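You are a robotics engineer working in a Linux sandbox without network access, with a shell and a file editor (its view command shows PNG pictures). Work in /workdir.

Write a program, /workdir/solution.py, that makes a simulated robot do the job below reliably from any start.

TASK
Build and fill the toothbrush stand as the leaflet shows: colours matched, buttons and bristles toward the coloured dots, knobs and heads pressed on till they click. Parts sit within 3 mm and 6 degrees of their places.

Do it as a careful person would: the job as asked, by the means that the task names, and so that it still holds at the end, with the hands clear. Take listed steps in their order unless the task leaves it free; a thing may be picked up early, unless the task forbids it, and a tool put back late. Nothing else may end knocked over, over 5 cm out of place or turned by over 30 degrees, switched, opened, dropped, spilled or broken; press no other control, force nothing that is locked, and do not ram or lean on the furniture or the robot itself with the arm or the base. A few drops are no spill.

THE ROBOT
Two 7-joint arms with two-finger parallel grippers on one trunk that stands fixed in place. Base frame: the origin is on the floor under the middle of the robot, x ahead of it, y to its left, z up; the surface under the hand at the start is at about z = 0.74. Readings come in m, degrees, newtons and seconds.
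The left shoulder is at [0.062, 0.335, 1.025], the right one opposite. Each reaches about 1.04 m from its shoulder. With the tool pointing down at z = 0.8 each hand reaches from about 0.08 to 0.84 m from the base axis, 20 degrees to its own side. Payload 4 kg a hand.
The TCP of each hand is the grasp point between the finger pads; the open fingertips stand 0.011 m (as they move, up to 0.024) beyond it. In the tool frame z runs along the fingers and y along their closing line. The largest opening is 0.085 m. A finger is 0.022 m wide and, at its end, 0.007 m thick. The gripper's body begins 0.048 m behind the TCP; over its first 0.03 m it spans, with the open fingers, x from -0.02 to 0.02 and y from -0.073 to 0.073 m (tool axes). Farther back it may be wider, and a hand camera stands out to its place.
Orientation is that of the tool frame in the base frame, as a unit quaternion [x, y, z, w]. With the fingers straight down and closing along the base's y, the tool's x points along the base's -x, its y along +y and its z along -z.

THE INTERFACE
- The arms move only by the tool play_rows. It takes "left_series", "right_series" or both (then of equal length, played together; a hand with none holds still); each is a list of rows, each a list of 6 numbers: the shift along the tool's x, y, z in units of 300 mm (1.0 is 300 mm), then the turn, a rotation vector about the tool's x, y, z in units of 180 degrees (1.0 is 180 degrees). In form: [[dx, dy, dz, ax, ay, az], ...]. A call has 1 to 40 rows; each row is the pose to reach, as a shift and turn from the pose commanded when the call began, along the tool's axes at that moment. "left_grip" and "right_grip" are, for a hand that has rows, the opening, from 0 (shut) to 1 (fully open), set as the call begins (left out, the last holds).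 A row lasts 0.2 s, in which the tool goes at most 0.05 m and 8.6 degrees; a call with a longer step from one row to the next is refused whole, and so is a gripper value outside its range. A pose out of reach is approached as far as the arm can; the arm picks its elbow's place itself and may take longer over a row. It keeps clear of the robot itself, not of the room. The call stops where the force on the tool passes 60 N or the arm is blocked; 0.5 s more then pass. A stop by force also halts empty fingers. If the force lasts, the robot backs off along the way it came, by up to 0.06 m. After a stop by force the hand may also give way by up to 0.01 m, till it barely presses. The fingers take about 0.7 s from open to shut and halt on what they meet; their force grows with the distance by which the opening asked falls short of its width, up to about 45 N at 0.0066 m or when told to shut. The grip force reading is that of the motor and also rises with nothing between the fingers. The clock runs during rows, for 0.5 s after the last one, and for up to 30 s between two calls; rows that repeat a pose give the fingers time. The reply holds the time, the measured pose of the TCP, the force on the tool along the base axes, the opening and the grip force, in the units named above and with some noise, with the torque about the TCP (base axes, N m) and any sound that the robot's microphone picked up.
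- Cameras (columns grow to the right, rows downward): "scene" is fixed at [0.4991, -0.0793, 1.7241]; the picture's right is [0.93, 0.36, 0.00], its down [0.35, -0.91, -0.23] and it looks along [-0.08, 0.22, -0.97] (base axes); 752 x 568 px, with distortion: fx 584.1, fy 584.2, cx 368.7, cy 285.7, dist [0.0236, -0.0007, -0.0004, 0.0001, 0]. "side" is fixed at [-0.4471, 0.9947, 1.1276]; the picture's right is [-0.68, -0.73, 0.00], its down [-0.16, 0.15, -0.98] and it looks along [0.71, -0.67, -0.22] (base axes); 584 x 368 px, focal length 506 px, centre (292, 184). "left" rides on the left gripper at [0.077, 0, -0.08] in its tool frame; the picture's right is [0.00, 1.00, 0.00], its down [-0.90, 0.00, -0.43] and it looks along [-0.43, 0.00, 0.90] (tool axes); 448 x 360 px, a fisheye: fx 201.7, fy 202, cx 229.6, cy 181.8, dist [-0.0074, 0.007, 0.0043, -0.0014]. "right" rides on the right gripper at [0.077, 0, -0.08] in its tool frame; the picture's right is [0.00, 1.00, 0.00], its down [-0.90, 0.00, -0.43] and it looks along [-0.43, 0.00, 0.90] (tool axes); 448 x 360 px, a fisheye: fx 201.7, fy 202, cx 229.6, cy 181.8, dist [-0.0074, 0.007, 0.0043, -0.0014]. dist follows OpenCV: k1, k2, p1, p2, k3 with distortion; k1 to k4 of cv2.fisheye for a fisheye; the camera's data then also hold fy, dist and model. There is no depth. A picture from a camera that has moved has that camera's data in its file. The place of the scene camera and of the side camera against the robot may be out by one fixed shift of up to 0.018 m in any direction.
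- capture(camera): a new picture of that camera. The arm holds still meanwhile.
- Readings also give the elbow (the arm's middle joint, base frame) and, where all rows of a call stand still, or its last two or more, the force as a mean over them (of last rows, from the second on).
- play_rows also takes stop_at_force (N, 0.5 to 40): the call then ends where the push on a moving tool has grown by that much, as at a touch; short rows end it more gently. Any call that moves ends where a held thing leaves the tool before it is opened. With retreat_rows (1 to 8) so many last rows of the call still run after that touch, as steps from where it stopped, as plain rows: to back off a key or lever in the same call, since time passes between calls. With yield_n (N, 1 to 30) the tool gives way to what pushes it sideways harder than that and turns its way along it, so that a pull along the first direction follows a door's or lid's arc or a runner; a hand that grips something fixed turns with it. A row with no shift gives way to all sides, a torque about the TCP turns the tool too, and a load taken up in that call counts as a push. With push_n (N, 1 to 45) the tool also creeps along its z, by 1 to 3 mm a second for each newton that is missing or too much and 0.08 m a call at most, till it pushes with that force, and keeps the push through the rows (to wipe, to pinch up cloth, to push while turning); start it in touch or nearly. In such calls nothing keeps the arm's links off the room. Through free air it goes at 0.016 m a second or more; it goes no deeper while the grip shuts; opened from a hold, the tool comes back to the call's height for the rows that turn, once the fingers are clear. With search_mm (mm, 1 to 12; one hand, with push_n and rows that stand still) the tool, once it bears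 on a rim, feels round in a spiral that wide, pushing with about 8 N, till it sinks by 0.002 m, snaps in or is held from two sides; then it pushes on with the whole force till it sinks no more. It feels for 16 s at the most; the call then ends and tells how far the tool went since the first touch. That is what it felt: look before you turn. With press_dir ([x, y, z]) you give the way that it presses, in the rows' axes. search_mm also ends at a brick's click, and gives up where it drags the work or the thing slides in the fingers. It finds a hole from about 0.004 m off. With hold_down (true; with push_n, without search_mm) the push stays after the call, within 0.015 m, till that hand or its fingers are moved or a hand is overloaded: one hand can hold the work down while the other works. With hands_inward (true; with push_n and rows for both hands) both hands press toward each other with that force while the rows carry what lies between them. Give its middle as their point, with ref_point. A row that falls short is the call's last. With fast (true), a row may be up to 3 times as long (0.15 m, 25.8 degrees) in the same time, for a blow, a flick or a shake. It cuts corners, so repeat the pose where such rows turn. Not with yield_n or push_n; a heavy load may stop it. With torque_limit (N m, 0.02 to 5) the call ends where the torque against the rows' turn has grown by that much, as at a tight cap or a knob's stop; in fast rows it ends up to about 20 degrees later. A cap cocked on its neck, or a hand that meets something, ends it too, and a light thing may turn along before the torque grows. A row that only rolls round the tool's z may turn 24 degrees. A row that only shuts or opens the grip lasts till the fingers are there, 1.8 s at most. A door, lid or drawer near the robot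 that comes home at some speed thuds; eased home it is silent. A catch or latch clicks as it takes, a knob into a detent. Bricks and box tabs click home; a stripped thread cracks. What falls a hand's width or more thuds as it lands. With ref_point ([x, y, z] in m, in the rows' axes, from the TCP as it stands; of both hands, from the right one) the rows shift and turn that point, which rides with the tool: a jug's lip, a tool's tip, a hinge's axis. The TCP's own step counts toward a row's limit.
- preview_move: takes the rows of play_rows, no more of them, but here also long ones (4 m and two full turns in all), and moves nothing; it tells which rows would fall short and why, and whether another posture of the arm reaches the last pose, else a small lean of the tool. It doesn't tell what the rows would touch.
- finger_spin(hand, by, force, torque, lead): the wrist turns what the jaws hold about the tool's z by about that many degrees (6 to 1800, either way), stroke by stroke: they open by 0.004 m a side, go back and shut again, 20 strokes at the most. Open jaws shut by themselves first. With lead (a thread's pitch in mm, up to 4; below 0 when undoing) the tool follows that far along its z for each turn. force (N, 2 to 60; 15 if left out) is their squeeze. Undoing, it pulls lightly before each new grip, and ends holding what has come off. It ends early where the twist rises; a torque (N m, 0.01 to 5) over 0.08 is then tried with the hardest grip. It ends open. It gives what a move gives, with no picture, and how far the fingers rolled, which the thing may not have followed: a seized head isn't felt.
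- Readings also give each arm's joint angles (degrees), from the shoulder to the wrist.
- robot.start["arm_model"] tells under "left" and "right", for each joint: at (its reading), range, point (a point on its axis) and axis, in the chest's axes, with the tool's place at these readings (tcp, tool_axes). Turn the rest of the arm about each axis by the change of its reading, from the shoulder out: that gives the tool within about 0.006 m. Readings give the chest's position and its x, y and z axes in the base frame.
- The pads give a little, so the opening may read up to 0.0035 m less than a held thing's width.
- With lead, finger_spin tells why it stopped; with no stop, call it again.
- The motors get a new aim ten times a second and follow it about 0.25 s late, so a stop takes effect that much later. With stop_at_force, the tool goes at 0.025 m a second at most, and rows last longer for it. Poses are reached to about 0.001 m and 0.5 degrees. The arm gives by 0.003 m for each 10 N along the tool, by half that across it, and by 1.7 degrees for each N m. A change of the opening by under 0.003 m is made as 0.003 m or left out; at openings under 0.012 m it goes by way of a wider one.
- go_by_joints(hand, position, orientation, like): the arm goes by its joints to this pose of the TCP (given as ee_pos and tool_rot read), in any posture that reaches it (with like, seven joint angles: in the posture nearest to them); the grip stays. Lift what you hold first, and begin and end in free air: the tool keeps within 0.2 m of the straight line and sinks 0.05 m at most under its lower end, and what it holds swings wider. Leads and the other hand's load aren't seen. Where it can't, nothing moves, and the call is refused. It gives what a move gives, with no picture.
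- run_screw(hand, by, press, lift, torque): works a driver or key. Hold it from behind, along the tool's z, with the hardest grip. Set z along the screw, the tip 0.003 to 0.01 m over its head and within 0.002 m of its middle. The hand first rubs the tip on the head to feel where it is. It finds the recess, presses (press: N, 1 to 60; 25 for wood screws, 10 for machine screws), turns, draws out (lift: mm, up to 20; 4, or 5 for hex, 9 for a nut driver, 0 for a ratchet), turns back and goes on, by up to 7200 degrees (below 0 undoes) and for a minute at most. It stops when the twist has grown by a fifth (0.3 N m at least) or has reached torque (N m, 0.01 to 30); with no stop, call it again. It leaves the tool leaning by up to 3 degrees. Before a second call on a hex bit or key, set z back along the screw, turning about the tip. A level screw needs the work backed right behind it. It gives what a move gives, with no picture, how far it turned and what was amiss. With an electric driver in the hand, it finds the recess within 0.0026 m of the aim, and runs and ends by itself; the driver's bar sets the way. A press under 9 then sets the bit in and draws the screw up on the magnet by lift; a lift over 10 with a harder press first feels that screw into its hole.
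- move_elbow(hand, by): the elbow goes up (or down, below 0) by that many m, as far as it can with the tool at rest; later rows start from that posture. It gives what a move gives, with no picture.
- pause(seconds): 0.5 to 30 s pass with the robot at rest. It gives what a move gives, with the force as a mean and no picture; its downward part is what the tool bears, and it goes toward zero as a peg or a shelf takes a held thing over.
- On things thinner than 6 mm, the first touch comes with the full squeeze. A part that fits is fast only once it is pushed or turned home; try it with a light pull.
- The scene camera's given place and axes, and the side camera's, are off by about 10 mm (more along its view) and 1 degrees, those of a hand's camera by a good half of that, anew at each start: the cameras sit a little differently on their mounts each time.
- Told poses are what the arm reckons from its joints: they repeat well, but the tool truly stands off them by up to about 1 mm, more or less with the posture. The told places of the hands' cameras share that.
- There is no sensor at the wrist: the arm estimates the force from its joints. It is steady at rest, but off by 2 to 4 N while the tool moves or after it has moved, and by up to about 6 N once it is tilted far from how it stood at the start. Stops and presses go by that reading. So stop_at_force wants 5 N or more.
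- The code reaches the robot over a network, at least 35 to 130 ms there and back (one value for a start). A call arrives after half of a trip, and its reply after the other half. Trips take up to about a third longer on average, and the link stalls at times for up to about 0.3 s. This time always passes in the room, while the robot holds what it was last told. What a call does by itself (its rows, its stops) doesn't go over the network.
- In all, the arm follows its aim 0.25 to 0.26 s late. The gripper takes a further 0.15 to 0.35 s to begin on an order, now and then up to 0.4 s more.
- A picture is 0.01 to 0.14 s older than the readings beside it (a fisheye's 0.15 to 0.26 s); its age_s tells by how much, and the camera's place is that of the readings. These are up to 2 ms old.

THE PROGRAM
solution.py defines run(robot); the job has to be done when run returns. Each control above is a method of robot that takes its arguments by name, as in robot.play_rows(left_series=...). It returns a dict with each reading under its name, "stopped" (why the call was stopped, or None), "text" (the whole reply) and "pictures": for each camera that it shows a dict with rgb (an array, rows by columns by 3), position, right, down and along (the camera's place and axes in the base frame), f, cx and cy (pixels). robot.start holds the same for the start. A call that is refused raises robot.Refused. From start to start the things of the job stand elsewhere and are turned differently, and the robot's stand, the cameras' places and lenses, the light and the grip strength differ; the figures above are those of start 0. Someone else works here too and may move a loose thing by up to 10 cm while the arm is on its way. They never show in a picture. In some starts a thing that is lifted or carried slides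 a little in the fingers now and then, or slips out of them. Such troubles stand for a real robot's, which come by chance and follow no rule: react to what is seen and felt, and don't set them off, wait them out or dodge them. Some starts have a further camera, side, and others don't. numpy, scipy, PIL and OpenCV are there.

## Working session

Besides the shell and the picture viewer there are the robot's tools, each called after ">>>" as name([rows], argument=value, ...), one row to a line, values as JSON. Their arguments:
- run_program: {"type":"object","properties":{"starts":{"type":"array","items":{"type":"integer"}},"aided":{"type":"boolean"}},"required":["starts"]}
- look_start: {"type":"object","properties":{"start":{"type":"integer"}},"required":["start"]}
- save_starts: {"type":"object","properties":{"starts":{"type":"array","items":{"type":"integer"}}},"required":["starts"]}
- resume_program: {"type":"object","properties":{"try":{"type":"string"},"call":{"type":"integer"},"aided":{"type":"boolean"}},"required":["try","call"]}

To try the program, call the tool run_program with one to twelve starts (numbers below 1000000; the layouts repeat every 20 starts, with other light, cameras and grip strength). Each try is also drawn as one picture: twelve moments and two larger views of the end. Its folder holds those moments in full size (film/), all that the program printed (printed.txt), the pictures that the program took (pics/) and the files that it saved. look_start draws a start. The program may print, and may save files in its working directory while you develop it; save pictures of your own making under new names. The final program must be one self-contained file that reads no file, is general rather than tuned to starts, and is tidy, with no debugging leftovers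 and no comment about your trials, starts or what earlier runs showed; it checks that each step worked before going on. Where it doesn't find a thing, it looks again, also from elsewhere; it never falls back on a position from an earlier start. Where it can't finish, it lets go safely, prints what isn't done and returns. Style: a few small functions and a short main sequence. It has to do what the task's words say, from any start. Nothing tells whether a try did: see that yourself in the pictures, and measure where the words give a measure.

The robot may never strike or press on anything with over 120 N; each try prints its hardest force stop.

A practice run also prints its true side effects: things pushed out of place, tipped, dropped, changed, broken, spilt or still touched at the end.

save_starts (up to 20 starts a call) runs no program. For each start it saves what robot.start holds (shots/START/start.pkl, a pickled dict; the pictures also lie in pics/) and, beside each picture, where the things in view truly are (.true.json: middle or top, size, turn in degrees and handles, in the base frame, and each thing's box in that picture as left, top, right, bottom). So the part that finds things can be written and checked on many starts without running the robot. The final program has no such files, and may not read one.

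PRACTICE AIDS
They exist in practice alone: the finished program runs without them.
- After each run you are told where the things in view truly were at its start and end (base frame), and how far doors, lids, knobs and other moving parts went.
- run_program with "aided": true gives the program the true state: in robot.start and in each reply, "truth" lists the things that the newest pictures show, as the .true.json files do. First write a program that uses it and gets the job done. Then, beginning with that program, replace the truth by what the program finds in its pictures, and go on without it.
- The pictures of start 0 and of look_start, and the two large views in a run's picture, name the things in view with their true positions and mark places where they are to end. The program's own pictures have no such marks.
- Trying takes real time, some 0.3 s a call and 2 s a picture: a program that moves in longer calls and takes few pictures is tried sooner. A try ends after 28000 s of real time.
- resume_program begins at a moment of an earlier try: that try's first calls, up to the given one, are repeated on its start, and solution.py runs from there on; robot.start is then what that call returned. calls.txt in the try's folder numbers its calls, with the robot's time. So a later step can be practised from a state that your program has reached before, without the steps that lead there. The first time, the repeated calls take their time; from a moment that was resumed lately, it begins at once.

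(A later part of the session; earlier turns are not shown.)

View /workdir/v/a.png

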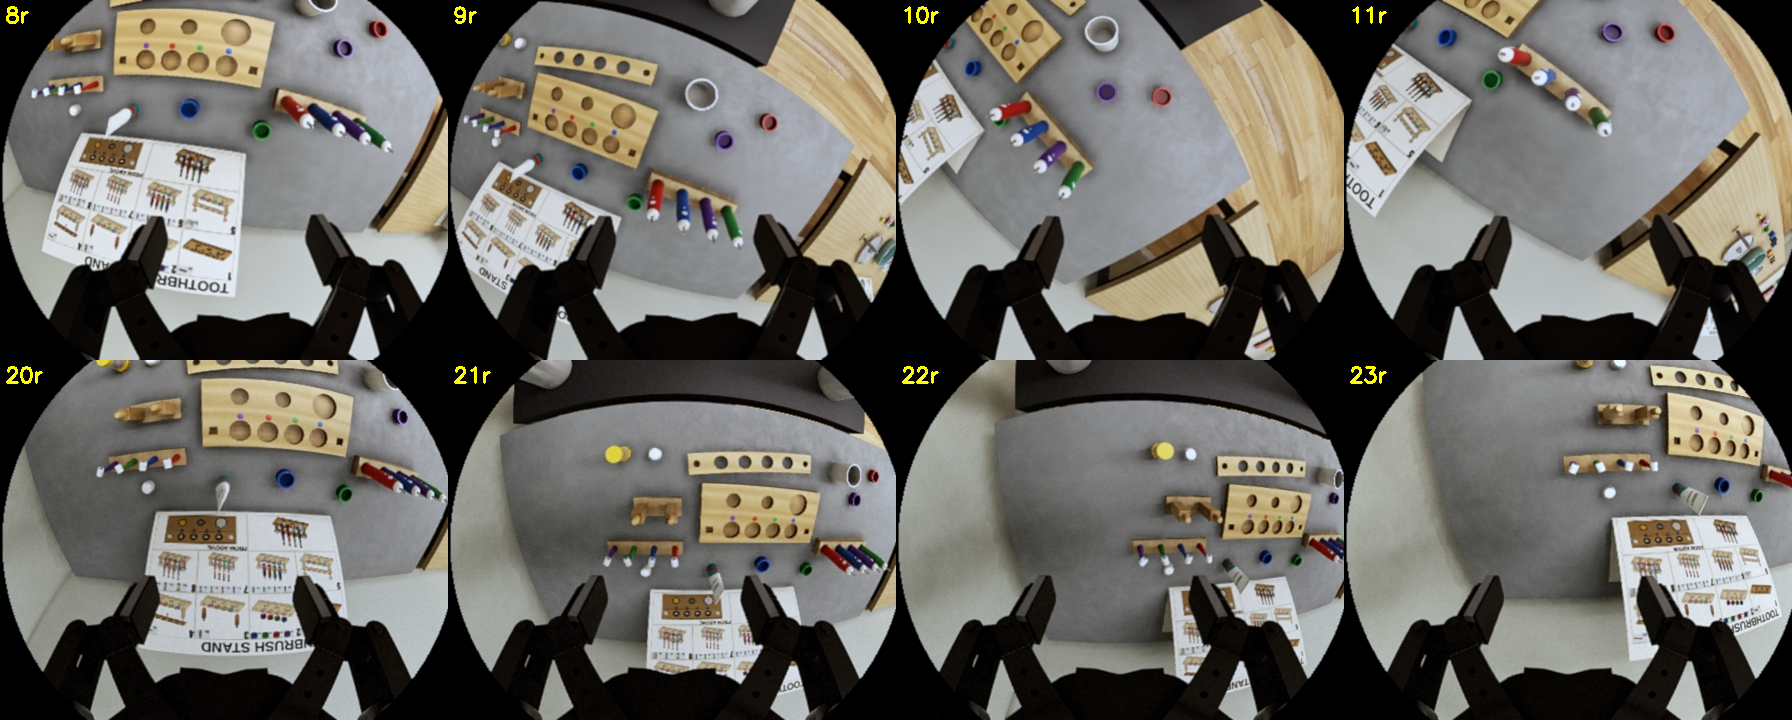

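```bash
cd /workdir && wc -l src/*.py && cat src/a_head.py src/b_view.py
```

```text
   75 src/a_head.py
  213 src/b_view.py
   94 src/c_base.py
  133 src/d_parts.py
  159 src/e_arm.py
  129 src/f_bench.py
  128 src/g_job.py
  931 total
"""Build and fill the toothbrush stand, guided by the two hand cameras."""
import itertools
from collections import namedtuple

import cv2
import numpy as np
from numpy.linalg import inv, norm
from scipy.optimize import least_squares
from scipy.spatial import cKDTree
from scipy.spatial.transform import Rotation

MM = 1e-3
TABLE = 0.74
UP = np.array([0.0, 0.0, 1.0])
COLOURS = ("red", "green", "blue", "purple")
# Middle and half width of each hue in degrees, and its least saturation.
HUES = {"red": (2, 20, 0.3), "wood": (36, 13, 0.2), "yellow": (52, 9, 0.45), "green": (118, 42, 0.2),
        "teal": (178, 25, 0.25), "blue": (222, 22, 0.25), "purple": (270, 28, 0.2)}


class Trouble(Exception):
    """A step did not work."""


# ------------------------------------------------------------------ geometry
# A pose is a 4 x 4 matrix. Angles are in degrees.

def wrap(angle, period=360):
    return (angle + period / 2) % period - period / 2


def unit(v):
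    return v / (norm(v, axis=-1, keepdims=True) + 1e-12)


def bearing(v):
    return np.degrees(np.arctan2(v[1], v[0]))


def rigid(position, rotation):
    pose = np.eye(4)
    pose[:3, :3], pose[:3, 3] = rotation.as_matrix(), position
    return pose


def upright(position=(0, 0, 0), yaw=0):
    return rigid(position, Rotation.from_euler("z", yaw, degrees=True))


def raised(pose, by):
    return upright(by * UP) @ pose


def nudged(pose, x, pivot):
    """The pose after a shift x[:3] and a turn x[3:] in the axes of the pivot."""
    return pivot @ rigid(x[:3], Rotation.from_rotvec(x[3:], degrees=True)) @ inv(pivot) @ pose


def apply(pose, points):
    return points @ pose[:3, :3].T + pose[:3, 3]


def spot_of(pose):
    return pose[:3, 3]


def yaw_of(pose):
    return bearing(pose[:3, 0])


def grid(middle, half, step):
    x, y = (np.linspace(-h, h, round(2 * h / step) + 1) for h in np.broadcast_to(half, 2))
    return np.stack(np.broadcast_arrays(x[:, None], y, 0.0), -1).reshape(-1, 3) + middle


# ------------------------------------------------------------------ pictures

class View:
    """A hand camera's picture, with the pose of the camera and of the fingers."""

    def __init__(self, picture, mount, gains, hand, opening):
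        self.rgb = picture["rgb"].astype(np.float32) * gains.astype(np.float32)
        axes = np.array([picture[k] for k in ("right", "down", "along")]).T
        self.told = rigid(picture["position"], Rotation.from_matrix(axes))
        self.focal = np.array([picture["f"], picture["fy"]], np.float32)
        self.centre = np.array([picture["cx"], picture["cy"]], np.float32)
        self.dist = np.array([*picture["dist"][::-1], 1], np.float32)
        self.hand, self.opening = hand, opening
        self.maps = {}
        self.remount(mount)

    def remount(self, mount):
        """Correct the camera's told pose by a shift and a turn in its own axes."""
        pose = nudged(self.told, mount, self.told)
        self.eye, self.axes = spot_of(pose), pose[:3, :3]

    def project(self, points):
        q = (points - self.eye.astype(points.dtype)) @ self.axes.astype(points.dtype)
        off = np.hypot(q[..., 0], q[..., 1]) + 1e-9
        angle = np.arctan2(off, q[..., 2])
        return q[..., :2] * (angle * np.polyval(self.dist, angle * angle) / off)[..., None] * self.focal + self.centre

    def shows(self, pixels):
        """Which pixels lie inside the lens's circle and clear of the fingers."""
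        gap = self.opening / 2
        corners = [(0.011, 0, finger_length(self.opening)), (-0.011, -gap, 0.02), (-0.011, gap, 0.02)]
        tip, left, right = self.project(apply(self.hand, np.array(corners)))
        u, v = pixels[..., 0], pixels[..., 1]
        free = (v < tip[1] - 3) | ((u > left[0] + 2) & (u < right[0] - 2) & (v < 300))
        return free & (v > 3) & (np.hypot(u - self.centre[0], v - self.centre[1]) < 1.04 * self.focal[0])

    def map(self, name):
        """How strongly each pixel has a colour; for "white" only differences count."""
        if name not in self.maps:
            smooth = cv2.GaussianBlur(self.rgb, (0, 0), 0.6) + 4
            hue, saturation, _ = cv2.split(cv2.cvtColor(smooth, cv2.COLOR_RGB2HSV))
            if name == "white":
                self.maps[name] = 2.2 * np.log(np.maximum(smooth.min(2), 45)) - 3 * np.maximum(saturation, 0.12)
            else:
                middle, width, least = HUES[name]
                self.maps[name] = (np.clip(3 * (1 - abs(wrap(hue - middle)) / width), 0, 1)
                                   * np.clip(2 * saturation / least - 1, 0, 1))
        return self.maps[name]


def sample(image, pixels, how=cv2.INTER_LINEAR):
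    return cv2.remap(image, pixels.astype(np.float32), None, how, borderMode=cv2.BORDER_REPLICATE)


def white_balance(picture):
    """Channel gains that make the table grey."""
    pixels = picture["rgb"][20:200, 100:350].reshape(-1, 3).astype(float)
    grey = np.median(pixels[(np.ptp(pixels, axis=1) < 0.25 * pixels.max(1)) & (pixels.max(1) > 40)], axis=0)
    return grey.mean() / grey


def finger_length(opening):
    """How far the fingertips stand beyond the TCP."""
    return np.interp(opening, [0.02, 0.038, 0.055, 0.07, 0.085], [0.024, 0.023, 0.0205, 0.0165, 0.011])


# Rough search. A probe is a colour, a point that has it and a point nearby that has not, in mm.

def contrast(view, probes, spots, yaw):
    """How well the probes fit at each spot, and what share of them the picture shows.

    Their x axis has the given yaw or, without one, points away from the camera.
    """
    ahead = unit((spots - view.eye) * [1, 1, 0]) if yaw is None else np.tile(upright(yaw=yaw)[:3, 0], (len(spots), 1))
    frames = np.stack([ahead, np.cross(UP, ahead), np.broadcast_to(UP, ahead.shape)], 1).astype(np.float32)
    score, seen = 0, 0
    for colour in sorted({probe[0] for probe in probes}):
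        pairs = np.array([probe[1:] for probe in probes if probe[0] == colour], np.float32) * MM
        inner, outer = (view.project(spots.astype(np.float32)[:, None] + pairs[:, k] @ frames) for k in (0, 1))
        shown = view.shows(inner) & view.shows(outer)
        step = sample(view.map(colour), inner) - sample(view.map(colour), outer)
        score, seen = score + (np.clip(step, -0.5, 1) * shown).sum(1), seen + shown.sum(1)
    return score / len(probes), seen / len(probes)


def rate(views, probes, spots, yaw=None):
    """The probes' mean fit at each spot, over the pictures that show it."""
    chunks = np.array_split(spots, len(spots) // 8000 + 1)
    score, seen = np.hstack([np.sum([contrast(v, probes, chunk, yaw) for v in views], 0) for chunk in chunks])
    return score / (np.maximum(seen, 0.8) + 0.1 * (len(views) - 1))


def peaks(spots, scores, count, apart):
    """The best spots and their scores, best first."""
    scores, found = scores.copy(), []
    for _ in range(count):
        best = scores.argmax()
        found.append((spots[best], scores[best]))
        scores[norm(spots - spots[best], axis=1) < apart] = -1
    return found


def disc_probes(colour, inner, outer, height, count=8):
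    return [(colour, (inner * np.cos(a), inner * np.sin(a), height), (outer * np.cos(a), outer * np.sin(a), height))
            for a in np.arange(count) * 2 * np.pi / count]


def rod_probes(colour, inner, outer, *heights):
    return [(colour, (0, side * inner, h), (0, side * outer, h)) for h in heights for side in (-1, 1)]


def end_probes(colour, inner, outer, height):
    """Probes across the far rim of a top or, with radii below zero, the near rim of a foot."""
    return [(colour, (x * inner, y * inner, height), (x * outer, y * outer, height))
            for x, y in ((0.8, -0.6), (1, 0), (0.8, 0.6))]


# Fine fit. An outline is an array of rows (point, tangent), in mm.

def ring(radius, height, middle=(0, 0), facing=0, span=360, count=24):
    a = np.radians(facing + span * ((np.arange(count) + 0.5) / count - 0.5))
    c, s = np.cos(a), np.sin(a)
    return np.column_stack([middle[0] + radius * c, middle[1] + radius * s, height + 0 * a, -s, c, 0 * a])


def arc(eye, radius, height, count=8):
    """The half of a ring toward the eye or, with a radius below zero, away from it."""
    return ring(radius, height, facing=bearing(eye), span=140, count=count)


def badge(x, height, radius, facing=0, span=360, count=10):
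    """A ring that stands upright across the x axis."""
    return ring(radius, x, (0, height), facing, span, count)[:, [2, 0, 1, 5, 3, 4]]


def line(start, end, count=8):
    start, end = np.array(start, float), np.array(end, float)
    share = np.linspace(0.12, 0.88, count)[:, None]
    return np.hstack([start + share * (end - start), np.tile(unit(end - start), (count, 1))])


def rectangle(half_x, half_y, height, count=6):
    corners = [(x * half_x, y * half_y, height) for x, y in ((1, 1), (-1, 1), (-1, -1), (1, -1))]
    return np.vstack([line(corners[k - 1], corners[k], count) for k in range(4)])


def flanks(eye, *profile):
    """The two sides of a round shaft with this profile of (radius, height) pairs, as seen from eye."""
    rows = []
    for low, high in zip(profile, profile[1:]):
        spread = np.degrees(np.arccos(min(1, low[0] / np.hypot(*eye[:2]))))
        for side in (upright(yaw=bearing(eye) + a) for a in (-spread, spread)):
            rows.append(line(*(apply(side, np.array([r, 0, h])) for r, h in (low, high)), 4))
    return np.vstack(rows)


def posed(outline, pose):
    return apply(pose, outline[:, :3] * MM), outline[:, 3:] @ pose[:3, :3].T


def find_edges(view, points, tangents, reach):
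    """For each point the nearest strong edge across the tangent: its pixel, normal, weight and visibility."""
    pixels = view.project(points)
    normals = unit(view.project(points + 1e-4 * tangents) - pixels) @ [[0, 1], [-1, 0]]
    steps = np.arange(-reach - 1, reach + 1.01, 0.25)
    profile = sample(view.rgb, pixels[:, None] + steps[:, None] * normals[:, None], cv2.INTER_CUBIC)
    slope = norm(profile[:, 6:] - profile[:, :-6], axis=2) / (profile.mean((1, 2))[:, None] + 40)
    before, here, after = slope[:, :-2], slope[:, 1:-1], slope[:, 2:]
    steps = steps[4:-4]
    merit = here * (here >= before) * (here >= after) * np.exp(-0.5 * (steps / reach) ** 2)
    best = np.arange(len(points)), merit.argmax(1)
    shift = steps[best[1]] + 0.125 * (before[best] - after[best]) / (before[best] - 2 * here[best] + after[best] - 1e-9)
    weights = np.clip(merit[best] / 0.15 - 0.3, 0, 1)
    return pixels + np.clip(shift, -reach, reach)[:, None] * normals, normals, weights, view.shows(pixels)


def fit_edges(views, model, guess, spread, reaches=(3, 2, 1.5)):
    """Move a model onto the pictures' edges. model(view, x) gives points and tangents.

    spread tells how far each parameter may be from its guess. Returns the parameters and the
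    share of the visible outline that then lies on an edge.
    """
    guess, spread = np.array(guess, float), np.array(spread, float)
    x = guess

    def misses(x):
        return np.concatenate([((v.project(model(v, x)[0]) - pixels) * normals).sum(1)
                               for v, (pixels, normals, _, _) in zip(views, found)])

    for reach in reaches:
        found = [find_edges(v, *model(v, x), reach) for v in views]
        weights, shown = (np.concatenate([f[k] for f in found]) for k in (2, 3))
        x = least_squares(lambda x: np.r_[misses(x) * weights * shown, 0.5 * (x - guess) / spread], x,
                          loss="cauchy", f_scale=0.3 * reach, x_scale=spread, max_nfev=8).x
    return x, ((abs(misses(x)) < 0.9) * weights * shown).sum() / max(shown.sum(), 0.4 * len(shown))


def fit_pose(views, outline, guess, spread, pivot=None, reaches=(3, 2, 1.5)):
    """Fit the pose of outline(eye); spread is in mm and degrees, in the axes of the pivot."""
    pivot = guess if pivot is None else pivot
    lines = {view: outline(apply(inv(guess), view.eye) / MM) for view in views}
    x, support = fit_edges(views, lambda view, x: posed(lines[view], nudged(guess, x, pivot)), np.zeros(6),
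                           np.multiply(spread, [MM, MM, MM, 1, 1, 1]), reaches)
    return nudged(guess, x, pivot), support


def agreement(view, outline, pose):
    """How well an outline lies on a picture's edges as it is."""
    points, tangents = posed(outline, pose)
    pixels, _, weights, shown = find_edges(view, points, tangents, 2)
    return np.mean(weights * shown * np.exp(-0.5 * norm(pixels - view.project(points), axis=1) ** 2))
```

```bash
cd /workdir && cat src/c_base.py src/d_parts.py
```

```text
# ------------------------------------------------------------------ the base and the leaflet
# The base's frame, in mm: origin in the middle of its top, x toward the back, y along it.

BASE_HEIGHT = 0.018
STATIONS = (-78, -26, 26, 78)
POST_SITES = (128, -128)
FRONT_X, DOT_X, BACK_X = -30.6, 8, 36
FRONT_POCKETS = {"beaker": (85, 26.25), "timer": (-80, 15.9), "tube": (0, 15.1)}
BACK_POCKETS = np.vstack([ring(19.9, 0, (BACK_X, y)) for y in STATIONS])
BASE_MARKS = np.vstack([ring(5.6, 0.9, (DOT_X, y), count=16) for y in STATIONS]
                       + [ring(r, 0, (FRONT_X, y)) for y, r in FRONT_POCKETS.values()])


def row_of_four(choices):
    """Of four lists of peaks, one spot from each such that they form the best row of the stand's pitch."""
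    def misfit(row):
        spots = np.array([spot for spot, _ in row])
        spots = spots[np.argsort(spots[:, np.ptp(spots, axis=0).argmax()])]
        ideal = spots.mean(0) + np.outer(STATIONS, unit(spots[-1] - spots[0])) * MM
        return norm(spots - ideal, axis=1).max() + 0.01 * (0.5 - min(0.5, *(score for _, score in row)))

    row = min(choices, key=misfit)
    if misfit(row) > 0.009 or min(score for _, score in row) < 0.15:
        return None
    return np.array([spot for spot, _ in row])


def row_pose(spots):
    """A pose in the middle of a row of spots, with its y along them and toward the left."""
    along = np.linalg.svd(spots - spots.mean(0))[2][0]
    return upright(spots.mean(0), wrap(bearing(along) - 90, 180))


def find_dots(view, middle, half, step):
    """The places of the four coloured dots as one picture shows them, or None."""
    spots = grid([*middle[:2], TABLE + BASE_HEIGHT], half, step)
    wood = rate([view], disc_probes("wood", 9, 0, 0, 6), spots)
    spots, wood = spots[wood > 0.15], wood[wood > 0.15]
    if not len(spots):
        return None
    scores = [np.minimum(wood, rate([view], disc_probes(colour, 3, 9, 0), spots)) for colour in COLOURS]
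    return row_of_four(itertools.product(*(peaks(spots, score, 3, 0.015) for score in scores)))


def base_from_dots(dots):
    """The base's pose and each colour's station, from the row of dots."""
    stations = {COLOURS[k]: y for k, y in zip(np.argsort(dots[:, 1]), STATIONS)}
    return row_pose(dots) @ upright([-DOT_X * MM, 0, 0]), stations


def calibrate(views, base, stations):
    """Solve the camera's mount and the base's pose from several pictures of the bare base."""
    def model(view, x, outline):
        view.remount(x[:6])
        return posed(outline, upright(x[6:9], x[9]))

    def misses(x):
        return np.ravel([view.project(model(view, x, dots)[0]) - pixels for view, pixels in seen])

    dots = np.array([[DOT_X, stations[colour], 0, 0, 0, 0] for colour in COLOURS])
    seen = [(view, find_dots(view, spot_of(base), (0.07, 0.12), 0.001)) for view in views]
    seen = [(view, view.project(spots)) for view, spots in seen if spots is not None]
    if len(seen) < 4:
        raise Trouble("the dots are not seen from enough sides")
    guess = np.r_[np.zeros(6), spot_of(base), yaw_of(base)]
    spread = np.array([0.005] * 3 + [0.6] * 3 + [0.01, 0.01, 0.005, 2])
    x = least_squares(lambda x: np.r_[misses(x), (x - guess) / spread], guess, loss="soft_l1", x_scale=spread).x
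    outline = np.vstack([BASE_MARKS, BACK_POCKETS])
    x, support = fit_edges([view for view, _ in seen], lambda view, x: model(view, x, outline), x, spread)
    if support < 0.5:
        raise Trouble("the base does not match its pictures")
    for view in views:
        view.remount(x[:6])
    return x[:6], upright(x[6:9], x[9])


def on_leaflet(share, y):
    """The point of the leaning leaflet at that share of its height, in mm from the middle of its foot."""
    return 159 * share, y, 6 + 256 * share


def find_leaflet(views, base):
    """The pose of the leaflet's foot, or None where none stands behind the base."""
    probes = [("white", on_leaflet(0.05, y), (-16, y, 0)) for y in np.linspace(-190, 190, 6)]
    probes += [("white", on_leaflet(share, 198 * side), on_leaflet(share, 226 * side))
               for share in (0.1, 0.3, 0.5, 0.7) for side in (-1, 1)]
    spots = grid([*spot_of(base)[:2] + [0.27, 0], TABLE], (0.15, 0.35), 0.01)
    found = [(*peaks(spots, rate(views, probes, spots, yaw), 1, 0)[0], yaw) for yaw in range(-40, 41, 4)]
    spot, score, yaw = max(found, key=lambda f: f[1])
    edges = np.vstack([line(on_leaflet(0, -210), on_leaflet(0, 210), 16)]
                      + [line(on_leaflet(0, y), on_leaflet(0.7, y)) for y in (-210, 210)])
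    return fit_pose(views, lambda eye: edges, upright(spot, yaw), (8, 8, 1, 1, 2, 3), reaches=(6, 3))[0] if score > 0.3 else None


# ------------------------------------------------------------------ the parts
# Each in its own frame, in mm: origin in the middle of its foot, z up, its face toward -x.
#
# steps: its bulk as (radius, height) pairs. rest, rack: the heights of its foot and of its rack at the start.
# pinch, depth: the pads take it at that height, so far beyond the TCP. width: between the pads.
# grips: the hand's yaws that suit it. period: the turn after which it is as good as before.
# seat: the height of its foot over the base's top. lead: how far above the seat it first meets the stand.
# slack: so near to its seat it is surely on its way in.

Kind = namedtuple("Kind", "steps rest rack pinch depth width grips period seat lead slack")
ANY = range(-180, 180, 15)
KINDS = {
    "cup": Kind([(19, 22)], 0, 0, 17.5, 19, 38, ANY, 15, -10, 10, 5),
    "post": Kind([(14, 82), (6, 104)], 4, 14, 67, 9, 22, (-180, -90, 0, 90), 90, -10, 10, 5),
    "rail": Kind([(147, 10)], 0, 0, 7, 19, 44, (-90, 90), 180, 72, 22, 5),
    "knob": Kind([(13, 21)], 0, 0, 13, 18, 26, ANY, 15, 82, 12, 7),
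    "handle": Kind([(13, 118), (11, 133), (8, 141), (2, 158)], 4, 34, 106, 16, 26, range(-40, 41, 10), 360, -5.5, 88, 5),
    "head": Kind([(10, 75)], 9, 8, 68, 4, 13, (0, 180), 360, 134.5, 18, 14.5),
    "beaker": Kind([(28, 72)], 0, 0, 70, 8, 55, ANY, 15, -10, 10, 5),
    "timer": Kind([(15, 80)], 0, 0, 74, -4, 30, ANY, 15, -10, 10, 5),
    "tube": Kind([(20, 110)], 0, 0, 105, -7, 40, (0, 180), 360, -10, 10, 5),
}


class Part:
    def __init__(self, name, colour=None):
        self.name, self.colour, self.kind = name, colour, KINDS[name]
        self.pose = self.site = None
        self.placed = False

    def __str__(self):
        return f"{self.colour} {self.name}" if self.colour else self.name

    def tops(self):
        """Points on its upper surface."""
        if self.name == "rail":
            return apply(self.pose, grid([0, 0, 10], (22, 145), 10) * MM)
        rings = [ring(r * share, h, count=int(4 + r * share)) for r, h in self.kind.steps for share in (0.4, 1)]
        return posed(np.vstack(rings), self.pose)[0]

    def probes(self):
        colour = self.colour
        return {
            "cup": rod_probes(colour, 14, 24, 3, 19) + end_probes(colour, 14, 24, 22) + end_probes(colour, -14, -24, 0),
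            "post": rod_probes("wood", 5, 18, 62, 78) + rod_probes("wood", 0, 13, 100) + end_probes("wood", 0, 12, 102),
            "rail": disc_probes("wood", 18, 9, 10),
            "knob": disc_probes("white", 8, 19, 18),
            "handle": (rod_probes(colour, 7, 18, 45, 65, 85, 105) + rod_probes("white", 5, 14, 137)
                       + [(colour, (-12, y, 124), (0, y, 140)) for y in (-3, 3)]),
            "head": rod_probes(colour, 1, 10, 5, 14, 24) + end_probes(colour, -2, -11, 0) + rod_probes("white", 2, 14, 70),
            "beaker": disc_probes("white", 26, 32, 72, 10) + disc_probes("white", 26, 20, 72, 10),
            "timer": disc_probes("yellow", 10, 21, 80) + end_probes("yellow", -10, -20, 2),
            "tube": (rod_probes("teal", 8, 19, 8, 30) + end_probes("teal", -9, -19, 1) + rod_probes("white", 0, 27, 70, 95)
                     + [("red", (-13, y, 18), (-9, y, 60)) for y in (-4, 4)]),
        }[self.name]

    def body(self, eye):
        """The outline that does not depend on the way it faces."""
        return np.vstack({
            "cup": lambda: [ring(19, 22), ring(15.6, 22), arc(eye, 18.3, 0)],
            "post": lambda: [ring(4.6, 104, count=12), flanks(eye, (6, 88), (6, 102))],
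            "rail": lambda: [ring(14, 10, (0, y), count=16) for y in STATIONS] + [rectangle(22, 145, 10, 10)],
            "knob": lambda: [arc(eye, 13, 0), arc(eye, -11.3, 19, 10), flanks(eye, (13.2, 0), (13.2, 15))],
            "handle": lambda: [flanks(eye, (12.4, 40), (12.5, 80), (12.75, 105), (10.6, 132)), arc(eye, 10.6, 132),
                               arc(eye, -8, 140), flanks(eye, (2.2, 145), (2.2, 157)), arc(eye, -2.2, 157.3, 3)],
            "head": lambda: [flanks(eye, (6.8, 2), (6, 20), (3.4, 45)), arc(eye, 6.8, 0)],
            "beaker": lambda: [ring(27.5, 72), ring(24.3, 72), arc(eye, 24.9, 0), flanks(eye, (24.9, 0), (27, 60))],
            "timer": lambda: [ring(14.8, 80), arc(eye, 14.8, 68), arc(eye, 14.8, 12.5), arc(eye, 14.8, 0)],
            "tube": lambda: [arc(eye, 13.5, 0, 10), arc(eye, 13, 16, 10), flanks(eye, (13.5, 0), (13.5, 16))],
        }[self.name]())

    def marks(self, eye):
        """The outline that tells the way it faces, as far as it is seen from eye."""
        far = -np.sign(eye[0])
        rows = [np.empty((0, 6))]
        if self.name == "post":
            rows += [rectangle(10.5, 10.5, 82, 4)]
        if self.name == "handle" and abs(wrap(bearing(eye) - 180)) < 65:
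            rows += [badge(-13, 114, 5.3, count=12)]
        if self.name == "head":
            rows += [badge(-10.8, 68, 6.3, 90 * -far, 150, 5), badge(4.4, 68, 6.4, 90 * far, 150, 5)]
            lean = unit(eye[1:] - [0, 68]) @ [[0, 6.3], [-6.3, 0]]
            rows += [line((-10.8, y, 68 + z), (4.4, y, 68 + z), 5) for y, z in (lean, -lean)]
        if self.name == "tube":
            rows += [line((1.5 * far, -20, 110), (1.5 * far, 20, 110), 12)]
            rows += [line((0, 20.3 * side, 110), (0, 18 * side, 75), 4) for side in (-1, 1)]
        return np.vstack(rows)

    def outline(self, eye):
        return np.vstack([self.body(eye), self.marks(eye)])


def face(views, part, pose):
    """The pose turned to where the part's marks best fit the pictures."""
    def merit(turned):
        outlines = [(view, part.marks(apply(inv(turned), view.eye) / MM)) for view in views]
        return sum(agreement(view, outline, turned) for view, outline in outlines if len(outline))

    pose = max((pose @ upright(yaw=yaw) for yaw in range(0, part.kind.period, 4)), key=merit)
    if part.name == "tube":
        view = max(views, key=lambda v: abs(unit(apply(inv(pose), v.eye))[0]) / norm(v.eye - spot_of(pose)))
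        if (apply(inv(pose), view.eye)[0] < 0) != shows_label(view, pose):
            pose = pose @ upright(yaw=180)
    return pose


def shows_label(view, pose):
    """Whether the side of the tube that is toward the camera bears print."""
    side = np.sign(apply(inv(pose), view.eye)[0])
    patch = np.array([[(side * (110 - h) / 6, y, h) for y in range(-9, 10)] for h in range(64, 92, 2)]) * MM
    light = sample(view.rgb[..., 0], view.project(apply(pose, patch))).mean(1)
    return np.ptp(light - np.linspace(light[0], light[-1], len(light))) > 0.12 * light.max()


def locate(views, part, spots):
    """The part's pose at the best of these spots, or None where the pictures do not show it there."""
    scores = rate(views, part.probes(), spots)
    if part.name == "rail":
        holes = row_of_four(itertools.combinations(peaks(spots, scores, 8, 0.03), 4))
        guesses = [] if holes is None else [row_pose(holes)]
    else:
        guesses = [upright(spot) for spot, score in peaks(spots, scores, 2, 0.02) if score > 0.27]
    for pose in guesses:
        nearest = sorted(views, key=lambda view: -contrast(view, part.probes(), spot_of(pose)[None], None)[0][0])[:3]
        nearest = views if part.name == "rail" else nearest
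        pose, support = fit_pose(nearest, part.body, pose, (3, 3, 0.1, 0.05, 0.05, 3))
        if part.name in ("post", "handle", "head", "tube"):
            pose, support = fit_pose(nearest, part.outline, face(nearest, part, pose), (2, 2, 0.1, 0.05, 0.05, 5))
        if support > 0.4:
            return pose
    return None
```

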